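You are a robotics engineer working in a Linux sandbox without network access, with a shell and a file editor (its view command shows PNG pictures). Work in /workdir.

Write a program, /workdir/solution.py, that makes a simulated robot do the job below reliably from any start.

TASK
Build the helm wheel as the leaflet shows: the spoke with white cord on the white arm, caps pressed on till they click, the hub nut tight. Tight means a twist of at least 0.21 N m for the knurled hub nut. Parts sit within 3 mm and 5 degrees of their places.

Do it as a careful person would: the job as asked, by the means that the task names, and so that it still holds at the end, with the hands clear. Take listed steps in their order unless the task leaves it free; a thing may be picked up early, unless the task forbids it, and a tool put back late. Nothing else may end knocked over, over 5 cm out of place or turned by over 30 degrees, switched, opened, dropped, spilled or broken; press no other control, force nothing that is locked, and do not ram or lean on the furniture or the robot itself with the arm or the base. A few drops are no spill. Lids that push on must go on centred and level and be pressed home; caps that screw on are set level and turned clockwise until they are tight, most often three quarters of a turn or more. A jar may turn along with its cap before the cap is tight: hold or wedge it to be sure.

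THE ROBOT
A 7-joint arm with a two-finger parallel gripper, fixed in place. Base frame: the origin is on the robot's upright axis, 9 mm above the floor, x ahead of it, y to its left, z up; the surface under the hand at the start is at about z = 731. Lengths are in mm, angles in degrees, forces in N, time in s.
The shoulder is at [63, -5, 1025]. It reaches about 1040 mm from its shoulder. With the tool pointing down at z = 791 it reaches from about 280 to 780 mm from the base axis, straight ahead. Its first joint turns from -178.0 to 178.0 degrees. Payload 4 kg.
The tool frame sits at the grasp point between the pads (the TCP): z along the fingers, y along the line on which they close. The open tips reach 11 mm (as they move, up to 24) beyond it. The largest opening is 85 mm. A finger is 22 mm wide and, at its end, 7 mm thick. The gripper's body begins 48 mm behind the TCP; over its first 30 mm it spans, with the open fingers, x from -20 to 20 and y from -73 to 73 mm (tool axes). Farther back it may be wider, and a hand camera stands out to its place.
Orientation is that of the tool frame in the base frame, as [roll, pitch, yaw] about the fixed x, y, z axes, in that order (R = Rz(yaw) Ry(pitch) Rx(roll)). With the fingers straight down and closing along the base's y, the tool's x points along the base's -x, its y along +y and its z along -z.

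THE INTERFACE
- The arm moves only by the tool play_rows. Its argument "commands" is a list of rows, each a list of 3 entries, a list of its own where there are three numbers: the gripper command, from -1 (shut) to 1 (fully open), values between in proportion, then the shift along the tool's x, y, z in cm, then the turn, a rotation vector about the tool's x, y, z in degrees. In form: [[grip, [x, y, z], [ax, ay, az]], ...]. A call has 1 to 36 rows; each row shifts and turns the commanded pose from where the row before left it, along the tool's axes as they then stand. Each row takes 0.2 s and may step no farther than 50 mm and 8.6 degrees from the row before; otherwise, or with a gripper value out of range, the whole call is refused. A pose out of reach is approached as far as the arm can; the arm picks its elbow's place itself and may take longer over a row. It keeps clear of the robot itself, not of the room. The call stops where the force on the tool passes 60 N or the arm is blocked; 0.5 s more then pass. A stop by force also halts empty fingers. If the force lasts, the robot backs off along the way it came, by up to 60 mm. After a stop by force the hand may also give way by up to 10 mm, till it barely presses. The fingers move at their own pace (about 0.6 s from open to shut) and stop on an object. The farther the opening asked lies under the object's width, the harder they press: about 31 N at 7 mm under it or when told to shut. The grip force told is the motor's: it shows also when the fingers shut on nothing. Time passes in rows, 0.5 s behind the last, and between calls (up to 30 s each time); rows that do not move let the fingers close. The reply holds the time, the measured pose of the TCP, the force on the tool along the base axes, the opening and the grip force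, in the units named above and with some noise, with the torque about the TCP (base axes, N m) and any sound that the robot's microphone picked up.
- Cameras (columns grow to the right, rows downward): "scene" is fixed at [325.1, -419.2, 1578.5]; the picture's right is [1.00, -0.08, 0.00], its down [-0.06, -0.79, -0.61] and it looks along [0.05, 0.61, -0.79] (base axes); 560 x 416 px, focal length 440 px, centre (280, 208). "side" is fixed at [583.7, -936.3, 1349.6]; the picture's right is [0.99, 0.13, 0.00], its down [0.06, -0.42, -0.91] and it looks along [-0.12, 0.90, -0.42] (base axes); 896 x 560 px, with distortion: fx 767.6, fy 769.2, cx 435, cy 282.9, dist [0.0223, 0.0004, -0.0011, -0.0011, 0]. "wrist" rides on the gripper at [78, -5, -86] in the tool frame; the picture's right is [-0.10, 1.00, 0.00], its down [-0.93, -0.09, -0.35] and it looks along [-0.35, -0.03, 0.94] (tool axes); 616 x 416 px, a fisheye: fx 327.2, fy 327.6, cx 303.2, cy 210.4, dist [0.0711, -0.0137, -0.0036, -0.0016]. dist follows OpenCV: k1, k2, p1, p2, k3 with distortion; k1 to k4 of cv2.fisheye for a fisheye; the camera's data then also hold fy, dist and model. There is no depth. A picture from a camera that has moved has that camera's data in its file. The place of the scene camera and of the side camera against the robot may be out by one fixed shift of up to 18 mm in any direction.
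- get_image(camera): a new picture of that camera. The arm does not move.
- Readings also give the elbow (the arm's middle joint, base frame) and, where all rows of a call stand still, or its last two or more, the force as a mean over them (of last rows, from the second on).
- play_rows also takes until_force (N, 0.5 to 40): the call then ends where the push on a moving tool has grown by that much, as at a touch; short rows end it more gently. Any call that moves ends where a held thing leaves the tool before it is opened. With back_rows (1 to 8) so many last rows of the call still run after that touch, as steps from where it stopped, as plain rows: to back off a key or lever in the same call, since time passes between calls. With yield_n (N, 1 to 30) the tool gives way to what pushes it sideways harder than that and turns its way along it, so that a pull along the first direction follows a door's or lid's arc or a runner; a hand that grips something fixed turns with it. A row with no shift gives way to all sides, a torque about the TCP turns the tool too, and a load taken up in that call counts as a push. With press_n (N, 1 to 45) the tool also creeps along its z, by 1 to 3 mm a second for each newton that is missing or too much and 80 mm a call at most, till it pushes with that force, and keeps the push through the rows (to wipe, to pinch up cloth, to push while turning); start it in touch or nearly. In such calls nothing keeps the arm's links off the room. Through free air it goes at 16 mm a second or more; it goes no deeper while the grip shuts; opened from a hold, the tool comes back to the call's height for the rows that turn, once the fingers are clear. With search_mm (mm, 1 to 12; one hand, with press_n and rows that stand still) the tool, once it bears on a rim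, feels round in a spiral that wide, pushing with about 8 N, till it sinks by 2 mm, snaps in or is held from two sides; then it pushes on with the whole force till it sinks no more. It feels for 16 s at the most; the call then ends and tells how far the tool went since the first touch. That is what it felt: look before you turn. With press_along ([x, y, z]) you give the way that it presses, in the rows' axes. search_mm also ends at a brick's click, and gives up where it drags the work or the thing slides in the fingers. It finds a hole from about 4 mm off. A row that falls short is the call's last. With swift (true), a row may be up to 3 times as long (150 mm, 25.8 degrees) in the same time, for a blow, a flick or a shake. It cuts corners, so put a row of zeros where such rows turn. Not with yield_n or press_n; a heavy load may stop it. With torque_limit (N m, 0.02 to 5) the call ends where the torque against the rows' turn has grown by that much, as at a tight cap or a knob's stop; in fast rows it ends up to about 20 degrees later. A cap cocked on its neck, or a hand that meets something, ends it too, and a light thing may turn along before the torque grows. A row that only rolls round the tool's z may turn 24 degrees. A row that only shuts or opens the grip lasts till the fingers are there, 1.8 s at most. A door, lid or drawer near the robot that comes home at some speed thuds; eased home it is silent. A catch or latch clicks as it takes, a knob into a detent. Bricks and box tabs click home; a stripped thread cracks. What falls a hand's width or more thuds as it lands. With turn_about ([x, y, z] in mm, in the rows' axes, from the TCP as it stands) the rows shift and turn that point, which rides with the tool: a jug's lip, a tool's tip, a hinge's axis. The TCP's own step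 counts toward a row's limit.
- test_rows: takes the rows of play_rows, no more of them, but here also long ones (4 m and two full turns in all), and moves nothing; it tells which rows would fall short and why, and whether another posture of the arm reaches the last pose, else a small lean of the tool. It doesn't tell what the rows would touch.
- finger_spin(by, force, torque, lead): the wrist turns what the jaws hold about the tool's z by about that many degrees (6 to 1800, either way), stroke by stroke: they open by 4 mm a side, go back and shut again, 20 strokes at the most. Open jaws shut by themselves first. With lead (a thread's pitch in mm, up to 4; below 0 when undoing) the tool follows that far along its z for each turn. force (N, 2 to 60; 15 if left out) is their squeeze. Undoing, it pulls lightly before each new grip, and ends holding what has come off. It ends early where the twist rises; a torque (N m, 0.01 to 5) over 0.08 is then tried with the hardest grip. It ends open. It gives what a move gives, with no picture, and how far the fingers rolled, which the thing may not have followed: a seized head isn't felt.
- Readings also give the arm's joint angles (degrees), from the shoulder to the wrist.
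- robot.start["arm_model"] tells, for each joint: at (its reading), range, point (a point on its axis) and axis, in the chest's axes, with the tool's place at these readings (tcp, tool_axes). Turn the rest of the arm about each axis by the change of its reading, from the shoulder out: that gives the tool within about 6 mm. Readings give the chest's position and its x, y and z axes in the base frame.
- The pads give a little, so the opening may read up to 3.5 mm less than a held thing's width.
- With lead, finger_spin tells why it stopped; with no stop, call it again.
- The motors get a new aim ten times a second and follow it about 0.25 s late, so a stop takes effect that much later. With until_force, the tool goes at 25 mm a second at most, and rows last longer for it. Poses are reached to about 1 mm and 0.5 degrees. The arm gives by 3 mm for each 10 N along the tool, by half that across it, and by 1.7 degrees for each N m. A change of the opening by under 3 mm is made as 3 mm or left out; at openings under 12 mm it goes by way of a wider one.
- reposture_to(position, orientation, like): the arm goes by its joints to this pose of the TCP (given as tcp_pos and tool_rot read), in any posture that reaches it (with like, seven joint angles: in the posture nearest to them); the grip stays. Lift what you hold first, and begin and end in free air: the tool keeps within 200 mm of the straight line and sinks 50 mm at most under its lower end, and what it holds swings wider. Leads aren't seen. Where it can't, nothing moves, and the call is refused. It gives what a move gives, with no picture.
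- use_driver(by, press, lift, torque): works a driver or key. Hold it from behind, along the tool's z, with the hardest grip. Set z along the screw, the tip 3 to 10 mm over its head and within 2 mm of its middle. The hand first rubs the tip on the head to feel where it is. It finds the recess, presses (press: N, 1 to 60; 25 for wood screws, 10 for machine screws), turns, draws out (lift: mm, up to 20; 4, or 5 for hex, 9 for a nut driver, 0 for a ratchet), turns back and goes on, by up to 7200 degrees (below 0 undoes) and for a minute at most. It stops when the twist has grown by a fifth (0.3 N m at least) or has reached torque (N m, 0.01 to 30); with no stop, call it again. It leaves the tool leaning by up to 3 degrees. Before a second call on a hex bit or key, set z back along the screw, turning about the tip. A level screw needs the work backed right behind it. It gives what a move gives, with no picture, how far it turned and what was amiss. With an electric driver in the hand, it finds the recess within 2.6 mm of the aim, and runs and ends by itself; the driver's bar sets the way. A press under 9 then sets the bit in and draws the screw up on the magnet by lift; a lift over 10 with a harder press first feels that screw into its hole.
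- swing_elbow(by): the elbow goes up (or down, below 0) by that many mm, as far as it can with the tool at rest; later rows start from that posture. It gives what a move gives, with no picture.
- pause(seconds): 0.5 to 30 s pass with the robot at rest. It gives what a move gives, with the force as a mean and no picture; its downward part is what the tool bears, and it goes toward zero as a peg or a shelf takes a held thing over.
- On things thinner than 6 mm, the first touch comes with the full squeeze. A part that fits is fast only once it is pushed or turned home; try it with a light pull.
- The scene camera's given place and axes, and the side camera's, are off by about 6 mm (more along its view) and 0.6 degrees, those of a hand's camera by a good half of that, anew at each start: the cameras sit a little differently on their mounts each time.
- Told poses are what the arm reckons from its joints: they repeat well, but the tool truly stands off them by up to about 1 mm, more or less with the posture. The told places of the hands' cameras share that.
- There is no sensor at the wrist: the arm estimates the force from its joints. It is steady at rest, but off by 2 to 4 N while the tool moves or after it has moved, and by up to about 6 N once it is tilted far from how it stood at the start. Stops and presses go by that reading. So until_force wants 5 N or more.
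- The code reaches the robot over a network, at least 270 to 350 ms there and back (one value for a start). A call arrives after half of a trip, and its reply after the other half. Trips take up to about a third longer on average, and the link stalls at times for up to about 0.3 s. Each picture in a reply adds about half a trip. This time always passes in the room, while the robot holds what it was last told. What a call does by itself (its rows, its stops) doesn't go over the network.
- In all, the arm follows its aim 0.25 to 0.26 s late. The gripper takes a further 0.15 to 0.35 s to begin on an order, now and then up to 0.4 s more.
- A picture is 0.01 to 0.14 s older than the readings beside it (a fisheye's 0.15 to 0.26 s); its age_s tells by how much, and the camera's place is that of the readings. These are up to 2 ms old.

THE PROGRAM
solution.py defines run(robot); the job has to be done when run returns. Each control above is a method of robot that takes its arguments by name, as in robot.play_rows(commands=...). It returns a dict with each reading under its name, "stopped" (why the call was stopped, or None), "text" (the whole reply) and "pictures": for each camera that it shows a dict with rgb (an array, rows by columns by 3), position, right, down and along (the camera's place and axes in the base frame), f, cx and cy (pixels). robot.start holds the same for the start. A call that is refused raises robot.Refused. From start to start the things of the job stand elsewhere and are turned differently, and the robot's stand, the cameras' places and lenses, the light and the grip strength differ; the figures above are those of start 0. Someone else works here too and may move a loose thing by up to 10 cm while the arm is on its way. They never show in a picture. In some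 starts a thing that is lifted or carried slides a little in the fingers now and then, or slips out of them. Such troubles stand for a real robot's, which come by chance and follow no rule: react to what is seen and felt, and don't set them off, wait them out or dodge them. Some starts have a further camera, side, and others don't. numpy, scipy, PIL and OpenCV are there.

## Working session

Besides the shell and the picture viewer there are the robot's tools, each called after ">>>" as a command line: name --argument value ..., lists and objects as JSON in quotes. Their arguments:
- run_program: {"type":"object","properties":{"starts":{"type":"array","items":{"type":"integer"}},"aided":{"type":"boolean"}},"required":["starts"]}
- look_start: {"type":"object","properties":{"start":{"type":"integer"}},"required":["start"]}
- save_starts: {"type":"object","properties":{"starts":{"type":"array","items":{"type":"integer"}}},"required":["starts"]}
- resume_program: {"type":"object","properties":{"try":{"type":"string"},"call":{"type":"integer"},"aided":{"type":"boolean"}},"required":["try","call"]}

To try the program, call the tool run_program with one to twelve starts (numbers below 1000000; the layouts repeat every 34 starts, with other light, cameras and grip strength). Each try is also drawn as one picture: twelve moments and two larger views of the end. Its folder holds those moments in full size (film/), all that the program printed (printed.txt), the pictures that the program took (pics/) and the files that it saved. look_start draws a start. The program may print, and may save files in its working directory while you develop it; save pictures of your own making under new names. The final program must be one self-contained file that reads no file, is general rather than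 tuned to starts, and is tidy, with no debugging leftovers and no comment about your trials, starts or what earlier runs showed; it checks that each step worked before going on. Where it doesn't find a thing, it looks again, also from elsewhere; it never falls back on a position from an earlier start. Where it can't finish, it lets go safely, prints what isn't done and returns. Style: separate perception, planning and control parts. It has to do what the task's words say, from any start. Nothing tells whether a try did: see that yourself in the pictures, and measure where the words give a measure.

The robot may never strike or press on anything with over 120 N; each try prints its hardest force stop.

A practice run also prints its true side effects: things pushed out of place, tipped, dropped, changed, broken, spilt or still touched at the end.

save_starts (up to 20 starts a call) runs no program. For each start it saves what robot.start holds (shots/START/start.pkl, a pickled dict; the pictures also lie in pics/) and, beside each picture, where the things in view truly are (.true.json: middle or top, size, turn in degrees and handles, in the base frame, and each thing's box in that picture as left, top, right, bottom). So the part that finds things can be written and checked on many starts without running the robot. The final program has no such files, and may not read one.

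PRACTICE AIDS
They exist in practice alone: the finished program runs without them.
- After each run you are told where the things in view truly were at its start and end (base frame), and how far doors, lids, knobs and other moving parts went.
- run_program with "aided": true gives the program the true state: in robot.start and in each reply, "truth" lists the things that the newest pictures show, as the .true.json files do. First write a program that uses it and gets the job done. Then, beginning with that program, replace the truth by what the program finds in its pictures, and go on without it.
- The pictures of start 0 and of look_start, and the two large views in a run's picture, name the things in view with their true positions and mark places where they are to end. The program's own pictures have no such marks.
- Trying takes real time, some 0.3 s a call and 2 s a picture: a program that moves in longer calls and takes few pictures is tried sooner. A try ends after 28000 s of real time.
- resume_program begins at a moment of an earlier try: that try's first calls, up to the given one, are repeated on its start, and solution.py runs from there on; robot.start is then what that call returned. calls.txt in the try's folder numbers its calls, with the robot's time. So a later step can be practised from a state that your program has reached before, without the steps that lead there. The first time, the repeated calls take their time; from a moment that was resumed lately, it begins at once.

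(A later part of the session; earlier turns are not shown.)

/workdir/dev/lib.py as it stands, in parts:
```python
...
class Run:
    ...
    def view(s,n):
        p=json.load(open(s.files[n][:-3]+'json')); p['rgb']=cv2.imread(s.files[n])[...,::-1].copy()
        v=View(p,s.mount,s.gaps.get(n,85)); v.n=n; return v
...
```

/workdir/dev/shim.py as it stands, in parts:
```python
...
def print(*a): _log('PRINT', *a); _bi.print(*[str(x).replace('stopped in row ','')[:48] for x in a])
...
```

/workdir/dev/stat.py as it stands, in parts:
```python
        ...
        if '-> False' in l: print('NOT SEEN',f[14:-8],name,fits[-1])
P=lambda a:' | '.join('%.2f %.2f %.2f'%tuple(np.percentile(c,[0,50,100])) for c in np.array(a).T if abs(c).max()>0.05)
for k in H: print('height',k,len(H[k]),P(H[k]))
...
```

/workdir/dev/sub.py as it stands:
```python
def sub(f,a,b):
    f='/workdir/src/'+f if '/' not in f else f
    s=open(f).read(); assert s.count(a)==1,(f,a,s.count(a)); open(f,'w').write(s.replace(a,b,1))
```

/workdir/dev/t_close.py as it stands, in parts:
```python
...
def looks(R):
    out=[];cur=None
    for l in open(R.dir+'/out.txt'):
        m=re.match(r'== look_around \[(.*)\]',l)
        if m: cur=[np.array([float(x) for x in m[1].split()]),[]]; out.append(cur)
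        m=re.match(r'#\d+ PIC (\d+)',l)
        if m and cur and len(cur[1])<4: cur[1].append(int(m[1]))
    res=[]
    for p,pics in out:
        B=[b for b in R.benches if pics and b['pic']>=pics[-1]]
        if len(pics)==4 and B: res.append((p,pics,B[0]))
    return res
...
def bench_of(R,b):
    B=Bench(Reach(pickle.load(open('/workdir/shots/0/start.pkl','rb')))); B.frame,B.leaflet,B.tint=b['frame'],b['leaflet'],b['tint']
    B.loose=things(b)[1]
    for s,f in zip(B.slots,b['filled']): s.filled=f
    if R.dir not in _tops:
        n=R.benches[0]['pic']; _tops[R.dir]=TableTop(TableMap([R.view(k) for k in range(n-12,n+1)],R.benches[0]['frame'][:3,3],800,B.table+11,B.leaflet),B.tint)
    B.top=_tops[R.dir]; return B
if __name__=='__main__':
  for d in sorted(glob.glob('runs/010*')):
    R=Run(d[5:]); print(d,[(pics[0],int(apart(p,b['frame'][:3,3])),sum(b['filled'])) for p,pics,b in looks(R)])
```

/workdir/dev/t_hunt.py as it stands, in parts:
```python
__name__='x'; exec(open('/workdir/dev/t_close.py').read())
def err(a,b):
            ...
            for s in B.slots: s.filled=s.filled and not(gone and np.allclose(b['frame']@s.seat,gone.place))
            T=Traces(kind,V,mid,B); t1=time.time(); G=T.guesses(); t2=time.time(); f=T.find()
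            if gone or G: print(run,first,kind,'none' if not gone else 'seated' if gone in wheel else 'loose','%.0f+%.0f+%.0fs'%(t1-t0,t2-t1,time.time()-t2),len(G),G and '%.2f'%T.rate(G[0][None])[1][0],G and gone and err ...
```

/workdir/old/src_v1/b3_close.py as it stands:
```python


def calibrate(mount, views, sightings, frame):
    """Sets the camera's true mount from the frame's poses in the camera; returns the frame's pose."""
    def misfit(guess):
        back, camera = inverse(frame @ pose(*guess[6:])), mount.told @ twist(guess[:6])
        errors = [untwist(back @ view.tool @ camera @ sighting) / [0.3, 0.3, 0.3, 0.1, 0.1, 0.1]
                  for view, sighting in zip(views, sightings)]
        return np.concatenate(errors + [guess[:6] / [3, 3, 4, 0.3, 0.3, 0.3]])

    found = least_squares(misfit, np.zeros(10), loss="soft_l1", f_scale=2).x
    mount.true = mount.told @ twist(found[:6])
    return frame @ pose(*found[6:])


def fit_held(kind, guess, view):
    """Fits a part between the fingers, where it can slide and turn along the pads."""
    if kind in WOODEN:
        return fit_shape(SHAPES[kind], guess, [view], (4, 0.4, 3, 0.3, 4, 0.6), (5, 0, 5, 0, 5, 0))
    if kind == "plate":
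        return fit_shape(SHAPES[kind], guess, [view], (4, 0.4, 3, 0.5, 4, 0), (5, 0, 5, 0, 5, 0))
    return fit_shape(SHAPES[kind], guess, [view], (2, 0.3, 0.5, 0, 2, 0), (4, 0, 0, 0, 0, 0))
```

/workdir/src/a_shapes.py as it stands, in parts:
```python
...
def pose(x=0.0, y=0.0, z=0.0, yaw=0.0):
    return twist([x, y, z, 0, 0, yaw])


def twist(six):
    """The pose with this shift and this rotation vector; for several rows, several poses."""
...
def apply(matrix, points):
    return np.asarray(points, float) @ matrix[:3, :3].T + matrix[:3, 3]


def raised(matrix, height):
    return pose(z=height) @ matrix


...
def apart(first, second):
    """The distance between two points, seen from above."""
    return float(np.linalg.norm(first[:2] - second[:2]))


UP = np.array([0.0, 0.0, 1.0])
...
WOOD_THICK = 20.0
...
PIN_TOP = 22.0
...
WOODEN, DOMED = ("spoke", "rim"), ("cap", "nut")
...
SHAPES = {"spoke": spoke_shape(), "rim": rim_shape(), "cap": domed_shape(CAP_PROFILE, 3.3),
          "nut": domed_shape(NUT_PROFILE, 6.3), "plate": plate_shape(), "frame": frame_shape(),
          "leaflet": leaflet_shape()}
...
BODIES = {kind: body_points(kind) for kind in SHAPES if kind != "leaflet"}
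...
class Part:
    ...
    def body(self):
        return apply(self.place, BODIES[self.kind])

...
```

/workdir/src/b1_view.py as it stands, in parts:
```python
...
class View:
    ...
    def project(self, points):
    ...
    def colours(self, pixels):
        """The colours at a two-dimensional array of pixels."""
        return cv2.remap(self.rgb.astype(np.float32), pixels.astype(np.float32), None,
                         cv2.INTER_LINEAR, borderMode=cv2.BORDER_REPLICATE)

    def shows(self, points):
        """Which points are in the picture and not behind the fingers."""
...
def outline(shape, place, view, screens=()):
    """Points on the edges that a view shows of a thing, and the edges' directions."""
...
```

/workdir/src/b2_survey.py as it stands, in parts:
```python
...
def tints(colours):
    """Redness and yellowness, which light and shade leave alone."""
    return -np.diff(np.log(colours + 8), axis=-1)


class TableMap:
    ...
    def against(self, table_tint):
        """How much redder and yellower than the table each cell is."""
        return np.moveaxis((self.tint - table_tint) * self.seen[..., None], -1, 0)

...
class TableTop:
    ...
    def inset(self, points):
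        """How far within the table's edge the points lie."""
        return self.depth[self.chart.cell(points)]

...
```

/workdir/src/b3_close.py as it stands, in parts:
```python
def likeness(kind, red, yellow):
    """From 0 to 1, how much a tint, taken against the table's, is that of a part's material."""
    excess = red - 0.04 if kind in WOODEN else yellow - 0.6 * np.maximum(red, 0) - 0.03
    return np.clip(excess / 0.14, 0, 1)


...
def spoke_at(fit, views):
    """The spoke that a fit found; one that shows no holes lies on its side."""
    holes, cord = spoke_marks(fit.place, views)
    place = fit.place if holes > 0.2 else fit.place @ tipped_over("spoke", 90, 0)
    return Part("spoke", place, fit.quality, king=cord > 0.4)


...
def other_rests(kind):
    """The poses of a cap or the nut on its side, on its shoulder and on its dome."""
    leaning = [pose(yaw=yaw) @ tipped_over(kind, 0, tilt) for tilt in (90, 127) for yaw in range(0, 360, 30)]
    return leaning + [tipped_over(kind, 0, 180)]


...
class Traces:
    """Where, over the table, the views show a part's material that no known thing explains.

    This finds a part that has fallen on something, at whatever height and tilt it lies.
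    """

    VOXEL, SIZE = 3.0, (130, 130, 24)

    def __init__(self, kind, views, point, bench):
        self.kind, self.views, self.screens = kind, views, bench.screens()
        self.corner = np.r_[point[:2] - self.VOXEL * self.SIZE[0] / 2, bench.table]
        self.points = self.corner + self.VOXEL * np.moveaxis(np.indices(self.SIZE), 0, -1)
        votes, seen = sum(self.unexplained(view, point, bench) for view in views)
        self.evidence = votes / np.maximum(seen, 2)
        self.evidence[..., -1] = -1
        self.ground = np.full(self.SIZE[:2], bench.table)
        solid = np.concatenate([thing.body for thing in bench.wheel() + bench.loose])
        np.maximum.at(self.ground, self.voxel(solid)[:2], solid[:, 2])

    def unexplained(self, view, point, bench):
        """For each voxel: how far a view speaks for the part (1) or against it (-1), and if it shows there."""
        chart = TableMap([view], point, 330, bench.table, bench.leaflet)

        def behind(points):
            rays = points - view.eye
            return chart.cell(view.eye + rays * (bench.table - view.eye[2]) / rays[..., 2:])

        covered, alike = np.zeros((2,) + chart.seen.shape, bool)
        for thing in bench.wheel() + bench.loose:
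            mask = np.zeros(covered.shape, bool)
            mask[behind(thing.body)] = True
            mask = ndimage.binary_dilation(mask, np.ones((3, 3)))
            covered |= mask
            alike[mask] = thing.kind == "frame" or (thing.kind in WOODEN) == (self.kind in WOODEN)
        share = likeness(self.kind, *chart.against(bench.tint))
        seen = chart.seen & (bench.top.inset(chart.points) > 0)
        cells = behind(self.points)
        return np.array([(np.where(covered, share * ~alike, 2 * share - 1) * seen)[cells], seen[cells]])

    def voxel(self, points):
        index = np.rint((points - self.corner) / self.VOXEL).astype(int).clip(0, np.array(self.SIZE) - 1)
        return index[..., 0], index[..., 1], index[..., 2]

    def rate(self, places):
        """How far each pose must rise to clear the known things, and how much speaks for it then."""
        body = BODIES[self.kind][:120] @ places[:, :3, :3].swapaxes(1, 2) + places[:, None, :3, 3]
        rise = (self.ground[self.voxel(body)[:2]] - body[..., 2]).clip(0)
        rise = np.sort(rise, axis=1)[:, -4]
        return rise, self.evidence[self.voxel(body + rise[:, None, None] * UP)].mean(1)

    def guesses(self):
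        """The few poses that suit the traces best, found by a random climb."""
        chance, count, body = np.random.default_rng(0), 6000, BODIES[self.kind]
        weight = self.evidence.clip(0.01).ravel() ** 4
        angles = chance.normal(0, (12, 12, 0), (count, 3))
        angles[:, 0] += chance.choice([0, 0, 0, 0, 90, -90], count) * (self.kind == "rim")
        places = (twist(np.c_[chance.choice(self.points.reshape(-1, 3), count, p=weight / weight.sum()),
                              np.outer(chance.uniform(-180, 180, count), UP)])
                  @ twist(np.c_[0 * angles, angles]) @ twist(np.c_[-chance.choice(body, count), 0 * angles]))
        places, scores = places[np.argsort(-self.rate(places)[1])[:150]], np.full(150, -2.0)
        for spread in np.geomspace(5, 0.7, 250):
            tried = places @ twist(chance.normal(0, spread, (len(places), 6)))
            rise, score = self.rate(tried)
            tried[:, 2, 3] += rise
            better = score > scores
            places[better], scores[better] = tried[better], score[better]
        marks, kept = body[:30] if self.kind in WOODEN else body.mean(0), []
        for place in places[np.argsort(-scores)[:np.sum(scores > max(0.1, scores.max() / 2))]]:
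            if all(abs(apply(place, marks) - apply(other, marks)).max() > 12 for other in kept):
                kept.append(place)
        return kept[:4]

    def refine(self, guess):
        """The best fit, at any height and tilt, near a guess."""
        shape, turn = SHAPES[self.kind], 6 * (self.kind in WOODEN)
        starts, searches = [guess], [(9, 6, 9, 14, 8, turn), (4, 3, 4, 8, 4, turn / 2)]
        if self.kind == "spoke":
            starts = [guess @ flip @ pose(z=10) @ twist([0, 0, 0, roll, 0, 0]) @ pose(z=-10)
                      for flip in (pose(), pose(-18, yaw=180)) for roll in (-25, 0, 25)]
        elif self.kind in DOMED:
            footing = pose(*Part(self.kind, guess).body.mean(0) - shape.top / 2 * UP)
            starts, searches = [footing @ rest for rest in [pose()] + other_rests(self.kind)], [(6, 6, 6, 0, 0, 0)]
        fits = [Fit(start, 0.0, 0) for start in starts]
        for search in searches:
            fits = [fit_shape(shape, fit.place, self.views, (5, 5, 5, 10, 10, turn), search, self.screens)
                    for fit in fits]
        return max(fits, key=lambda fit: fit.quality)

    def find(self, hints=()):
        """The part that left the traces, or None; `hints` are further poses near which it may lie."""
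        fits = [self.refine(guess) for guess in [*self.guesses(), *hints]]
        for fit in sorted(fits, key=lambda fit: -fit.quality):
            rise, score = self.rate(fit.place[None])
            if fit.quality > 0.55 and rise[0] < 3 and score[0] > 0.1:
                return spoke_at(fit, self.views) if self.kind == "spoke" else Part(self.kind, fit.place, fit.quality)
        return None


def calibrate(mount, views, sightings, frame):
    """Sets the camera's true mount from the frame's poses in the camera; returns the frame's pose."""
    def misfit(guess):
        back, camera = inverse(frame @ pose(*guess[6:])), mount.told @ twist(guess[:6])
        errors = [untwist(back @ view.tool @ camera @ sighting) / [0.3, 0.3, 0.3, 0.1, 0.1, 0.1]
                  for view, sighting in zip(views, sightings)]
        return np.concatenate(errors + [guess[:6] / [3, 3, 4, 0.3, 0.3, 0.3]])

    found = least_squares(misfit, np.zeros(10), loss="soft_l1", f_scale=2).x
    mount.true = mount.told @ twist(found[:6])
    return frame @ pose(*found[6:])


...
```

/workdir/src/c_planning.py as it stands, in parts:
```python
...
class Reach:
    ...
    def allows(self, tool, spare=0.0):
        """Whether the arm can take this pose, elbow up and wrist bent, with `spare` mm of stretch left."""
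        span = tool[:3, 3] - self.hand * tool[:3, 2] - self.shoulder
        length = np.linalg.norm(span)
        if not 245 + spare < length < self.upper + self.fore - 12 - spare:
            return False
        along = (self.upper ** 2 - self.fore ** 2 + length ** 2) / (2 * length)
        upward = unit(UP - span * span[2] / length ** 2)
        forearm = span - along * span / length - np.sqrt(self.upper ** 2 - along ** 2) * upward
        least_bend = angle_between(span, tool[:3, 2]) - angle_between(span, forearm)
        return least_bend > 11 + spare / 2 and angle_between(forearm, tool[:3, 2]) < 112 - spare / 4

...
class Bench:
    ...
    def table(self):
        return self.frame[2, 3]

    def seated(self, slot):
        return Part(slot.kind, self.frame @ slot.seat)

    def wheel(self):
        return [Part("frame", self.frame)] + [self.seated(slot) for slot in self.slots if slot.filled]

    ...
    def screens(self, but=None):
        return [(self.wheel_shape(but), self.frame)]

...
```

View /workdir/tmp/a.png

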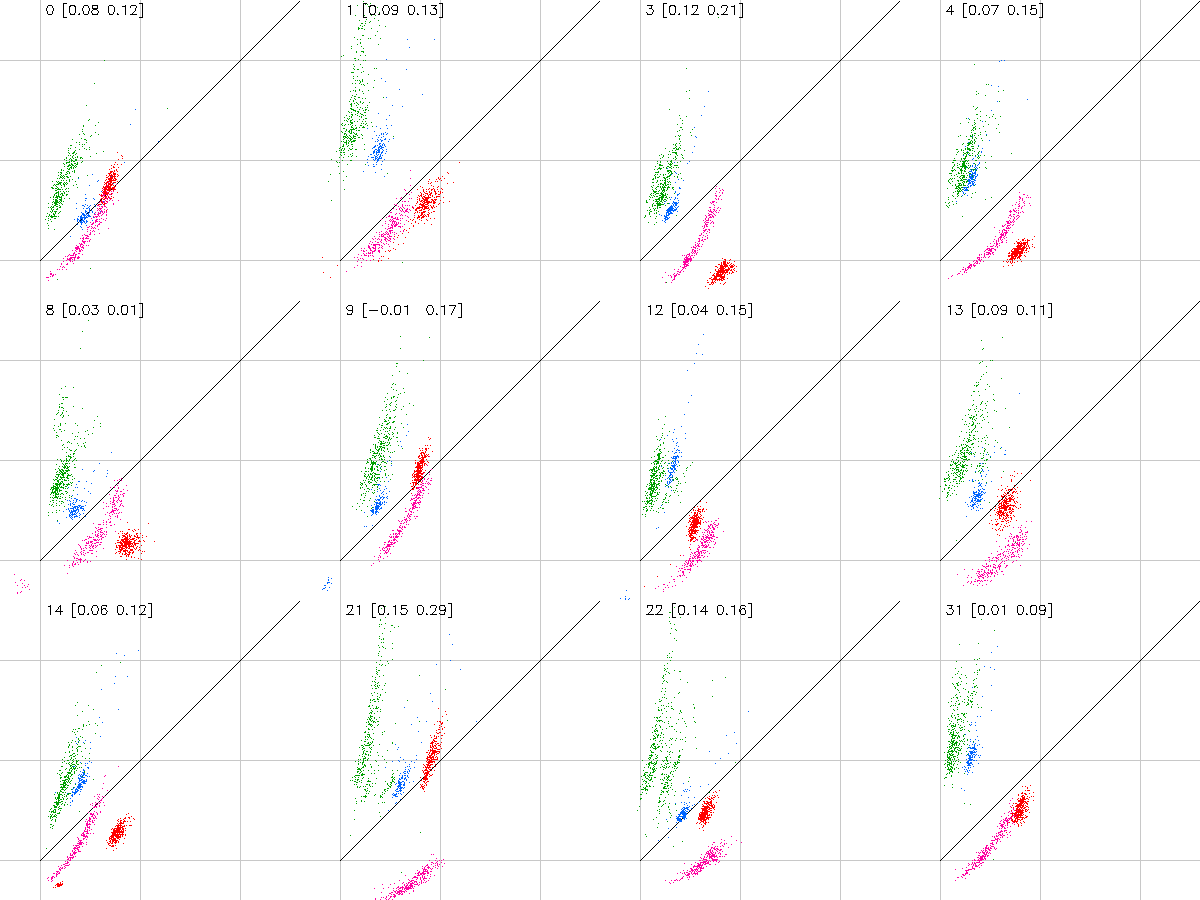

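```bash
cd /workdir && python3 - <<'E'
s=open('src/b3_close.py').read()
a=s.index('        covered, alike = np.zeros((2,)'); b=s.index('    def voxel(self, points):')
s=s[:a]+'''        def shadow(points):
            mask = np.zeros(chart.seen.shape, bool)
            mask[behind(points)] = True
            return ndimage.binary_dilation(mask, np.ones((3, 3))) & chart.seen

        frame, *parts = bench.wheel() + bench.loose
        alike, unlike = shadow(frame.body[BODIES["frame"][:, 2] > PIN_TOP]), np.zeros(chart.seen.shape, bool)
        for part in parts:
            mask, same = shadow(part.body), (part.kind in WOODEN) == (self.kind in WOODEN)
            alike[mask], unlike[mask] = same, not same
        tint, bare_frame = chart.against(bench.tint), shadow(frame.body) & ~alike & ~unlike
        sure = sure_likeness(self.kind, *tint)
        unlike |= bare_frame & (sure[bare_frame].sum() < 0.3 * bare_frame.sum())
        votes = np.select([unlike, alike | bare_frame], [sure, 0], likeness(self.kind, *tint) + sure - 1)
        seen, cells = chart.seen & (bench.top.inset(chart.points) > 0), behind(self.points)
        return np.array([(votes * seen)[cells], seen[cells]])

'''+s[b:]
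s=s.replace('''    excess = red - 0.04 if kind in WOODEN else yellow - 0.6 * np.maximum(red, 0) - 0.03
    return np.clip(excess / 0.14, 0, 1)
''','''    excess = red - 0.04 if kind in WOODEN else yellow - 0.4 * np.maximum(red, 0) - 0.03
    return np.clip(excess / 0.14, 0, 1)


def sure_likeness(kind, red, yellow):
    """The same, but telling wood and brass from each other as well as from the table."""
    brass = np.clip((yellow - 1.4 * red) / 0.06, 0, 1)
    return likeness(kind, red, yellow) * (1 - brass if kind in WOODEN else brass)
''')
open('src/b3_close.py','w').write(s)
E
export OMP_NUM_THREADS=1; (timeout 560 python3 dev/t_hunt.py 1:51 21:38 4:105 9:103 > tmp/o1 2>&1 &  timeout 560 python3 dev/t_hunt.py 3:81 1:114 0:122 > tmp/o2 2>&1; wait); cat tmp/o1 tmp/o2 | grep -v 'none.*None None$'
```

```text
1 51 spoke seated 6+0+6s 4 0.70 d 2.1 tilt 42/0 yaw -1 => q 0.92 e 0.67 d 1.0 tilt 1/0 yaw 0
1 51 rim loose 0+0+1s 4 0.66 d 4.2 tilt 3/0 yaw 2 => q 0.95 e 0.60 d 1.5 tilt 1/0 yaw 0
1 51 cap loose 1+0+3s 1 1.00 d 0.8 tilt 11/0 => q 0.98 e 1.00 d 1.1 tilt 0/0
1 51 cap none 1+0+4s 4 0.51 None => q 0.90 e 0.40 None
1 51 plate none 0+0+1s 4 0.33 None => q 0.55 e 0.23 None
21 38 spoke loose 5+0+5s 4 0.96 d 1.1 tilt 14/0 yaw 0 => q 0.94 e 0.95 d 0.7 tilt 1/0 yaw -0
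21 38 cap none 0+0+3s 2 0.66 None => q 0.62 e 0.20 None
21 38 nut none 0+0+3s 2 0.33 None => q 0.62 e 0.13 None
4 105 spoke seated 5+0+6s 4 0.18 d 24.9 tilt 32/0 yaw 174 => None None
4 105 rim seated 0+0+1s 4 0.39 d 13.5 tilt 44/0 yaw -8 => None None
4 105 cap seated 0+0+2s 1 0.65 d 5.3 tilt 9/0 => q 0.79 e 0.46 d 7.1 tilt 81/0
4 105 plate seated 1+0+2s 4 0.65 d 28.6 tilt 61/0 => None None
4 105 nut seated 1+0+0s 0 [] [] => None None
9 103 spoke seated 5+0+4s 4 0.14 d 101.1 tilt 18/0 yaw 161 => None None
9 103 rim seated 0+0+1s 4 0.43 d 12.1 tilt 105/0 yaw -173 => q 0.89 e 0.20 d 0.2 tilt 3/0 yaw -0
9 103 cap seated 0+0+2s 1 0.92 d 2.7 tilt 34/0 => q 0.88 e 0.83 d 0.7 tilt 5/0
9 103 plate seated 0+0+1s 4 0.62 d 29.3 tilt 55/0 => None None
9 103 nut seated 0+0+5s 3 0.12 d 116.1 tilt 10/0 => None None
3 81 spoke seated 5+0+7s 4 0.31 d 3.8 tilt 13/0 yaw 0 => q 0.86 e 0.27 d 1.1 tilt 1/0 yaw -0
3 81 rim seated 0+0+1s 4 0.27 d 14.9 tilt 50/0 yaw -5 => None None
3 81 cap none 0+0+6s 4 0.62 None => q 0.66 e 0.25 None
1 114 spoke seated 5+0+4s 3 0.13 d 19.8 tilt 14/0 yaw 1 => None None
1 114 rim seated 0+0+1s 4 0.28 d 27.5 tilt 46/0 yaw 5 => q 0.91 e 0.12 d 0.5 tilt 3/0 yaw -0
1 114 cap loose 0+0+2s 1 1.00 d 0.8 tilt 1/90 => q 0.94 e 0.98 d 0.1 tilt 89/90
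1 114 cap none 0+0+6s 4 0.57 None => q 0.88 e 0.44 None
1 114 plate none 0+0+1s 4 0.36 None => q 0.59 e 0.26 None
1 114 nut none 1+0+6s 4 0.46 None => q 0.77 e 0.24 None
0 122 spoke seated 4+0+4s 4 0.29 d 50.2 tilt 4/0 yaw -179 => q 0.65 e 0.16 d 103.2 tilt 25/0 yaw 2
0 122 rim seated 0+0+1s 4 0.36 d 17.8 tilt 102/0 yaw -166 => q 0.97 e 0.16 d 0.5 tilt 1/0 yaw 0
0 122 cap seated 0+0+2s 1 0.94 d 1.9 tilt 6/0 => q 0.86 e 0.87 d 1.9 tilt 8/0
0 122 plate seated 0+0+1s 4 0.62 d 28.3 tilt 55/0 => None None
0 122 nut seated 0+0+2s 1 0.11 d 117.0 tilt 7/0 => None None
```

```bash
cd /workdir && python3 - <<'E'
exec(open('/workdir/dev/sub.py').read())
f='b3_close.py'
sub(f,'''        votes, seen = sum(self.unexplained(view, point, bench) for view in views)
        self.evidence = votes / np.maximum(seen, 2)
        self.evidence[..., -1] = -1
''','''        *signs, seen = sum(self.unexplained(view, point, bench) for view in views)
        self.material, self.edges = signs / np.maximum(seen, 2)
        self.material[..., -1] = -1
''')
sub(f,'''how far a view speaks for the part (1) or against it (-1), and if it shows there."""''','''whether a view's tint speaks for the part or against it, its edges, and if it shows."""''')
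sub(f,'''        seen, cells = chart.seen & (bench.top.inset(chart.points) > 0), behind(self.points)
        return np.array([(votes * seen)[cells], seen[cells]])
''','''        levels = np.log(view.colours(view.project(chart.points)) + 15)
        change = np.linalg.norm(np.concatenate(np.gradient(levels, axis=(0, 1)), -1), axis=-1)
        edges = np.clip(change / 0.15 - 0.3, 0, 1)
        edges[shadow(apply(bench.frame, outline(*self.screens[0], view)[0]))] *= 0.4
        seen, cells = chart.seen & (bench.top.inset(chart.points) > 0), behind(self.points)
        return np.array([(layer * seen)[cells] for layer in (votes, edges, 1)])
''')
s=open('src/'+f).read()
a=s.index('    def rate(self'); b=s.index('    def refine(self')
s=s[:a]+'''    def rate(self, places):
        """How far each pose must rise to clear the known things; then its material and its worth."""
        edges = SHAPES[self.kind].edges
        edges = edges[edges[:, 2, 2] > 0.9, 0][::2]
        body, edges = (points @ places[:, :3, :3].swapaxes(1, 2) + places[:, None, :3, 3]
                       for points in (BODIES[self.kind][:120], edges))
        rise = np.sort(self.ground[self.voxel(body)[:2]] - body[..., 2], axis=1)[:, -4].clip(0)
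        body, edges = (points + rise[:, None, None] * UP for points in (body, edges))
        material = self.material[self.voxel(body)].mean(1)
        sharpness = 0 if self.kind in DOMED else self.edges[self.voxel(edges)].mean(1)
        return rise, material, material + sharpness - (body[..., 2].mean(1) - self.corner[2]) / 150

    def seeds(self, chance, count):
        """Poses at random that pass through the unexplained material, most of them fairly level."""
        weight = self.material.clip(0.01).ravel() ** 4
        spots = chance.choice(self.points.reshape(-1, 3), count, p=weight / weight.sum())
        tilts = chance.normal(0, (12, 12, 0), (count, 3))
        tilts[:, 0] += chance.choice([0, 0, 0, 0, 90, -90], count) * (self.kind == "rim")
        return (twist(np.c_[spots, np.outer(chance.uniform(-180, 180, count), UP)]) @ twist(np.c_[0 * spots, tilts])
                @ twist(np.c_[-chance.choice(BODIES[self.kind], count), 0 * tilts]))

    def guesses(self):
        """The few poses that suit the traces best, found by a random climb."""
        chance, body = np.random.default_rng(0), BODIES[self.kind]
        places = self.seeds(chance, 20000)
        places, worths = places[np.argsort(-self.rate(places)[2])[:300]], np.full(300, -9.0)
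        for spread in np.geomspace(4, 0.5, 300):
            tried = places @ twist(chance.normal(0, spread, (len(places), 6)))
            rise, _, worth = self.rate(tried)
            tried[:, 2, 3] += rise
            better = worth > worths
            places[better], worths[better] = tried[better], worth[better]
        marks, kept = body[:30] if self.kind in WOODEN else body.mean(0), []
        for place in places[np.argsort(-worths)[:np.sum(worths > worths.max() - 0.3)]]:
            if all(abs(apply(place, marks) - apply(other, marks)).max() > 12 for other in kept):
                kept.append(place)
        return kept[:4]

'''+s[b:]
s=s.replace('''            rise, score = self.rate(fit.place[None])
            if fit.quality > 0.55 and rise[0] < 3 and score[0] > 0.1:''','''            rise, material, _ = self.rate(fit.place[None])
            if fit.quality > 0.68 and rise[0] < 3 and material[0] > (0.55 if self.kind == "cap" else 0.1):''')
open('src/'+f,'w').write(s)
E
export OMP_NUM_THREADS=1; (timeout 570 python3 dev/t_hunt.py 1:51 21:38 4:105 9:103 > tmp/o1 2>&1 &  timeout 570 python3 dev/t_hunt.py 3:81 1:114 0:122 > tmp/o2 2>&1; wait); cat tmp/o1 tmp/o2 | grep -v 'none.*None None$'
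```

```text
1 51 spoke seated 5+1+5s 4 0.70 d 2.1 tilt 33/0 yaw -1 => q 0.93 e 0.66 d 1.0 tilt 1/0 yaw 0
1 51 rim loose 0+1+2s 4 0.61 d 0.8 tilt 2/0 yaw 1 => q 0.95 e 0.60 d 1.4 tilt 1/0 yaw 0
1 51 cap loose 1+1+3s 1 1.00 d 1.0 tilt 0/0 => q 0.98 e 1.00 d 1.1 tilt 0/0
1 51 nut none 1+1+6s 4 0.29 None => q 0.80 e 0.11 None
21 38 spoke loose 5+1+4s 2 0.96 d 1.0 tilt 1/0 yaw 0 => q 0.91 e 0.95 d 0.9 tilt 1/0 yaw -0
4 105 spoke seated 6+2+8s 4 0.19 d 26.5 tilt 30/0 yaw 173 => None None
4 105 rim seated 1+2+3s 4 0.42 d 6.5 tilt 56/0 yaw -2 => q 0.95 e 0.18 d 0.7 tilt 2/0 yaw 1
4 105 cap seated 1+1+2s 1 0.61 d 1.6 tilt 6/0 => None None
4 105 plate seated 1+2+3s 4 0.62 d 30.1 tilt 59/0 => None None
4 105 nut seated 1+1+8s 4 0.11 d 118.3 tilt 9/0 => None None
9 103 spoke seated 6+2+7s 4 0.09 d 58.5 tilt 15/0 yaw 133 => None None
9 103 rim seated 1+2+2s 4 0.45 d 13.8 tilt 60/0 yaw 5 => None None
9 103 cap seated 1+1+2s 1 0.92 d 1.8 tilt 2/0 => q 0.86 e 0.83 d 0.7 tilt 5/0
9 103 plate seated 1+2+3s 4 0.62 d 29.4 tilt 55/0 => None None
9 103 nut seated 1+1+8s 4 0.12 d 116.1 tilt 2/0 => None None
3 81 spoke seated 5+2+6s 4 0.29 d 1.7 tilt 3/0 yaw 0 => q 0.88 e 0.25 d 1.3 tilt 180/0 yaw -0
3 81 rim seated 1+2+2s 4 0.15 d 1.6 tilt 1/0 yaw -3 => q 0.90 e 0.11 d 0.6 tilt 2/0 yaw -0
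1 114 spoke seated 5+1+8s 4 0.13 d 23.2 tilt 10/0 yaw 3 => None None
1 114 rim seated 1+1+2s 4 0.17 d 1.2 tilt 10/0 yaw 1 => q 0.94 e 0.12 d 1.2 tilt 1/0 yaw -0
1 114 cap loose 1+1+4s 1 0.99 d 1.9 tilt 5/90 => q 0.94 e 0.98 d 0.1 tilt 89/90
1 114 nut none 1+1+7s 4 0.45 None => q 0.77 e 0.26 None
0 122 spoke seated 5+2+6s 4 0.19 d 65.6 tilt 35/0 yaw 5 => None None
0 122 rim seated 1+2+3s 4 0.37 d 4.4 tilt 26/0 yaw 0 => q 0.95 e 0.16 d 0.5 tilt 1/0 yaw 0
0 122 cap seated 1+1+3s 1 0.94 d 1.5 tilt 4/0 => None None
0 122 plate seated 1+2+3s 4 0.62 d 30.7 tilt 59/0 => None None
0 122 nut seated 1+1+8s 4 0.13 d 116.6 tilt 12/0 => None None
```

```bash
cd /workdir && python3 - <<'E'
exec(open('/workdir/dev/sub.py').read())
f='b3_close.py'
sub(f,'''        self.material[..., -1] = -1
''','')
sub(f,'(130, 130, 24)','(130, 130, 29)')
sub(f,'''        return rise, material, material + sharpness - (body[..., 2].mean(1) - self.corner[2]) / 150
''','''        height = body[..., 2].mean(1) + body[..., 2].max(1) - 2 * self.corner[2]
        return rise, material, material + sharpness - height / 180
''')
s=open('src/'+f).read()
a=s.index('    def refine(self'); b=s.index('def calibrate(')
s=s[:a]+'''    def fits_near(self, guess):
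        """Fits at any height and tilt, from starts round a guess."""
        shape, turn = SHAPES[self.kind], 6 * (self.kind in WOODEN)
        starts, searches = [guess], [(9, 6, 9, 14, 8, turn), (4, 3, 4, 8, 4, turn / 2)]
        if self.kind in WOODEN:
            ends = [pose(), pose(-18, yaw=180)] if self.kind == "spoke" else [pose()]
            starts = [guess @ end @ twist([0, 0, WOOD_THICK / 2, roll, 0, 0]) @ pose(z=-WOOD_THICK / 2)
                      for end in ends for roll in (-28, 0, 28)]
        elif self.kind in DOMED:
            footing = pose(*Part(self.kind, guess).body.mean(0) - shape.top / 2 * UP)
            starts, searches = [footing @ rest for rest in [pose()] + other_rests(self.kind)], [(5, 5, 5, 0, 0, 0)]
        for place in starts:
            for search in searches:
                fit = fit_shape(shape, place, self.views, (5, 5, 5, 10, 10, turn), search, self.screens)
                place = fit.place
            yield fit

    def find(self, hints):
        """The part that left the traces, or None; `hints` are further poses near which it may lie."""
        fits = [fit for guess in self.guesses() + hints for fit in self.fits_near(guess)]
        rise, material, _ = self.rate(np.array([fit.place for fit in fits]))
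        quality = np.array([fit.quality for fit in fits])
        worth = (quality + material / 3) * (quality > 0.68) * (rise < 4)
        worth *= material > (0.55 if self.kind == "cap" else 0.08)
        if not worth.any():
            return None
        fit = fits[worth.argmax()]
        if self.kind in WOODEN and fit.place[2, 2] < -0.7:
            fit.place = fit.place @ twist([0, 0, WOOD_THICK, 180 * (self.kind == "spoke"), 180 * (self.kind == "rim"), 0])
        return spoke_at(fit, self.views) if self.kind == "spoke" else Part(self.kind, fit.place, fit.quality)


def height_in_slot(slot, views, bench):
    """How far over its seat the views show a part on this slot's pins, or None if they show none."""
    shape, seat, screens = SHAPES[slot.kind], bench.seated(slot).place, bench.screens(but=slot)
    tilt = 0 if slot.kind in DOMED else 2
    fits = [fit_shape(shape, raised(seat, height), views, (0.5, 0.5, 4, tilt, tilt, 0), (0, 0, 4, 0, 0, 0), screens)
            for height in ((0, 6, 12) if slot.kind == "nut" else [0])]
    fit = max(fits, key=lambda fit: fit.quality)
    part = Part(slot.kind, fit.place)
    if fit.quality < (0.4 if slot.kind == "cap" else 0.65) or part.tilt > 4:
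        return None
    if slot.kind == "cap" and share_of_material(part, views, bench.tint) < 0.6:
        return None
    return fit.place[2, 3] - seat[2, 3]


def share_of_material(part, views, table_tint):
    """How much of a part's place shows its material."""
    points = part.body[:200]
    tint = np.concatenate([tints(view.colours(view.project(points[None])))[0, view.shows(points)] for view in views])
    return sure_likeness(part.kind, *(tint - table_tint).T).sum() / max(len(tint), 1)


'''+s[b:]
open('src/'+f,'w').write(s)
sub('c_planning.py','least_bend > 11 + spare / 2','least_bend > 8 + spare / 2')
sub('/workdir/dev/t_hunt.py','T.find()','T.find([])')
E
cat > dev/t_sits.py <<'E'
__name__='x'; exec(open('/workdir/dev/t_close.py').read())
S={}; _f=fit_shape; last=[]
def fit_shape(*a,**k): f=_f(*a,**k); last.append(f); return f
def test(tag,R,B,sl,V):
    last.clear(); h=height_in_slot(sl,V,B); f=max(last,key=lambda f:f.quality); P=Part(sl.kind,f.place)
    if f.count: S.setdefault((sl.kind,tag,sl.filled),[]).append([f.quality,f.count,share_of_material(P,V,B.tint),(f.place-B.seated(sl).place)[2,3],P.tilt])
    if (h is not None)!=sl.filled and f.count: print('WRONG',R.dir[-8:],V[0].n,tag,sl.name,sl.filled,np.array(S[(sl.kind,tag,sl.filled)][-1]))
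for d in sorted(glob.glob('runs/010*')):
    R=Run(d[5:]); ctx=None
    for p,pics,b in looks(R):
        B=bench_of(R,b); V=[R.view(n) for n in pics]
        for k,sl in enumerate(B.slots):
            if apart(B.seated(sl).place[:,3],p)<160 and (sl.filled or sl.kind==[s for s in B.slots if not s.filled][0].kind): test('multi',R,B,sl,V)
    for l in open(d+'/out.txt'):
        m=re.match(r'== (seat|sits_on) (.*) \(',l)
        if m and m[1]=='seat': name=m[2]; ctx='seat'
        m2=re.match(r'#\d+ PIC (\d+)',l)
        if m2: pic=int(m2[1])
        if m and m[1]=='sits_on':
            name=m[2].replace(' list',''); B=bench_of(R,[b for b in R.benches if b['pic']>=pic][0]); k=[s.name for s in B.slots].index(name)
            test('one',R,B,B.slots[k],[R.view(pic)])
            if sum(s.filled for s in B.slots) in (18,19): test('one',R,B,[s for s in B.slots if not s.filled][0],[R.view(pic)])
for k in sorted(S): print(k,len(S[k]),' | '.join('%.2f %.2f %.2f'%tuple(np.percentile(c,[0,50,100])) for c in np.array(S[k]).T))
E
export OMP_NUM_THREADS=1; (timeout 570 python3 dev/t_hunt.py 4:105 9:103 0:122 > tmp/o1 2>&1 &  timeout 570 python3 dev/t_sits.py > tmp/o2 2>&1; wait); cat tmp/o1 tmp/o2 | grep -v 'none.*None None$'
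```

```text
4 105 spoke seated 6+2+7s 4 0.18 d 15.3 tilt 23/0 yaw 177 => None None
4 105 rim seated 1+2+4s 4 0.34 d 3.0 tilt 18/0 yaw 0 => q 0.95 e 0.19 d 0.7 tilt 2/0 yaw 1
4 105 cap seated 1+1+3s 1 0.60 d 2.0 tilt 7/0 => q 0.80 e 0.57 d 3.0 tilt 172/0
4 105 plate seated 1+2+3s 4 0.63 d 29.4 tilt 55/0 => None None
4 105 nut seated 1+1+7s 4 0.11 d 118.1 tilt 8/0 => None None
9 103 spoke seated 6+2+5s 4 0.12 d 108.9 tilt 24/0 yaw -7 => None None
9 103 rim seated 1+2+4s 4 0.42 d 9.4 tilt 66/0 yaw -177 => q 0.93 e 0.20 d 0.4 tilt 0/0 yaw -0
9 103 cap seated 1+1+3s 1 0.91 d 2.1 tilt 4/0 => q 0.88 e 0.83 d 0.7 tilt 5/0
9 103 plate seated 1+2+3s 4 0.61 d 30.7 tilt 56/0 => None None
9 103 nut seated 1+1+9s 4 0.12 d 116.5 tilt 6/0 => None None
0 122 spoke seated 5+2+5s 4 0.21 d 68.4 tilt 3/0 yaw 2 => None None
0 122 rim seated 1+2+3s 4 0.32 d 3.4 tilt 18/0 yaw 1 => q 0.95 e 0.16 d 0.5 tilt 1/0 yaw 0
0 122 cap seated 1+1+3s 1 0.92 d 1.0 tilt 2/0 => q 0.84 e 0.85 d 1.7 tilt 97/0
0 122 plate seated 1+2+3s 4 0.63 d 32.3 tilt 54/0 => None None
0 122 nut seated 1+1+8s 4 0.00 d 233.1 tilt 0/0 => None None
WRONG _start21 99 one hub nut False [  0.65 156.     0.67  -5.79   0.  ]
WRONG _start22 116 one hub nut False [  0.86 208.     1.     3.38   0.  ]
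WRONG 0_start3 70 one rim piece 6 True [  0.25 161.     0.85   6.5    3.13]
('cap', 'multi', False) 2 0.33 0.36 0.39 | 265.00 273.00 281.00 | 0.15 0.17 0.20 | 2.28 4.81 7.34 | 0.00 0.00 0.00
('cap', 'multi', True) 49 0.62 0.83 0.97 | 107.00 263.00 439.00 | 0.68 0.92 1.00 | -2.97 -0.80 0.92 | 0.00 0.00 0.00
('cap', 'one', True) 86 0.57 0.79 1.00 | 62.00 87.00 105.00 | 0.75 0.87 1.00 | -5.63 -0.10 1.91 | 0.00 0.00 0.00
('nut', 'multi', True) 6 0.89 0.89 0.91 | 443.00 462.50 477.00 | 0.97 1.00 1.00 | -0.36 0.89 1.16 | 0.00 0.00 0.00
('nut', 'one', False) 6 0.22 0.39 0.86 | 147.00 163.00 208.00 | 0.67 1.00 1.00 | -5.95 0.69 10.25 | 0.00 0.00 0.00
('nut', 'one', True) 6 0.88 0.90 0.91 | 141.00 165.50 172.00 | 0.97 1.00 1.00 | -0.68 2.17 2.97 | 0.00 0.00 0.00
('plate', 'multi', True) 6 0.93 0.98 0.99 | 573.00 641.00 646.00 | 0.68 1.00 1.00 | 0.06 0.17 0.46 | 0.09 0.14 0.19
('plate', 'one', False) 6 0.25 0.29 0.37 | 101.00 124.50 227.00 | 0.17 0.32 0.59 | 2.16 4.50 5.01 | 0.41 0.86 1.90
('plate', 'one', True) 6 0.84 0.85 0.90 | 146.00 186.50 197.00 | 0.57 1.00 1.00 | 0.43 0.74 1.44 | 0.49 1.02 1.82
('rim', 'multi', False) 2 0.45 0.48 0.50 | 555.00 584.50 614.00 | 0.23 0.25 0.26 | 0.71 1.81 2.92 | 0.69 0.88 1.07
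('rim', 'multi', True) 49 0.86 0.93 0.98 | 303.00 483.00 650.00 | 0.65 0.96 0.99 | -1.53 -0.54 1.11 | 0.22 0.80 2.64
('rim', 'one', True) 48 0.25 0.95 0.99 | 161.00 166.00 190.00 | 0.61 0.97 0.99 | -2.17 0.23 6.50 | 0.34 1.12 3.13
('spoke', 'multi', False) 32 0.10 0.29 0.41 | 373.00 576.50 719.00 | 0.00 0.39 0.73 | -7.98 -4.92 3.40 | 0.35 1.06 2.94
('spoke', 'multi', True) 56 0.83 0.90 0.97 | 259.00 389.50 759.00 | 0.51 0.68 0.98 | -1.58 -0.28 0.93 | 0.18 0.66 3.00
('spoke', 'one', True) 48 0.71 0.88 0.96 | 178.00 204.00 243.00 | 0.49 0.87 0.98 | -1.59 0.71 1.71 | 0.03 1.03 2.32
```

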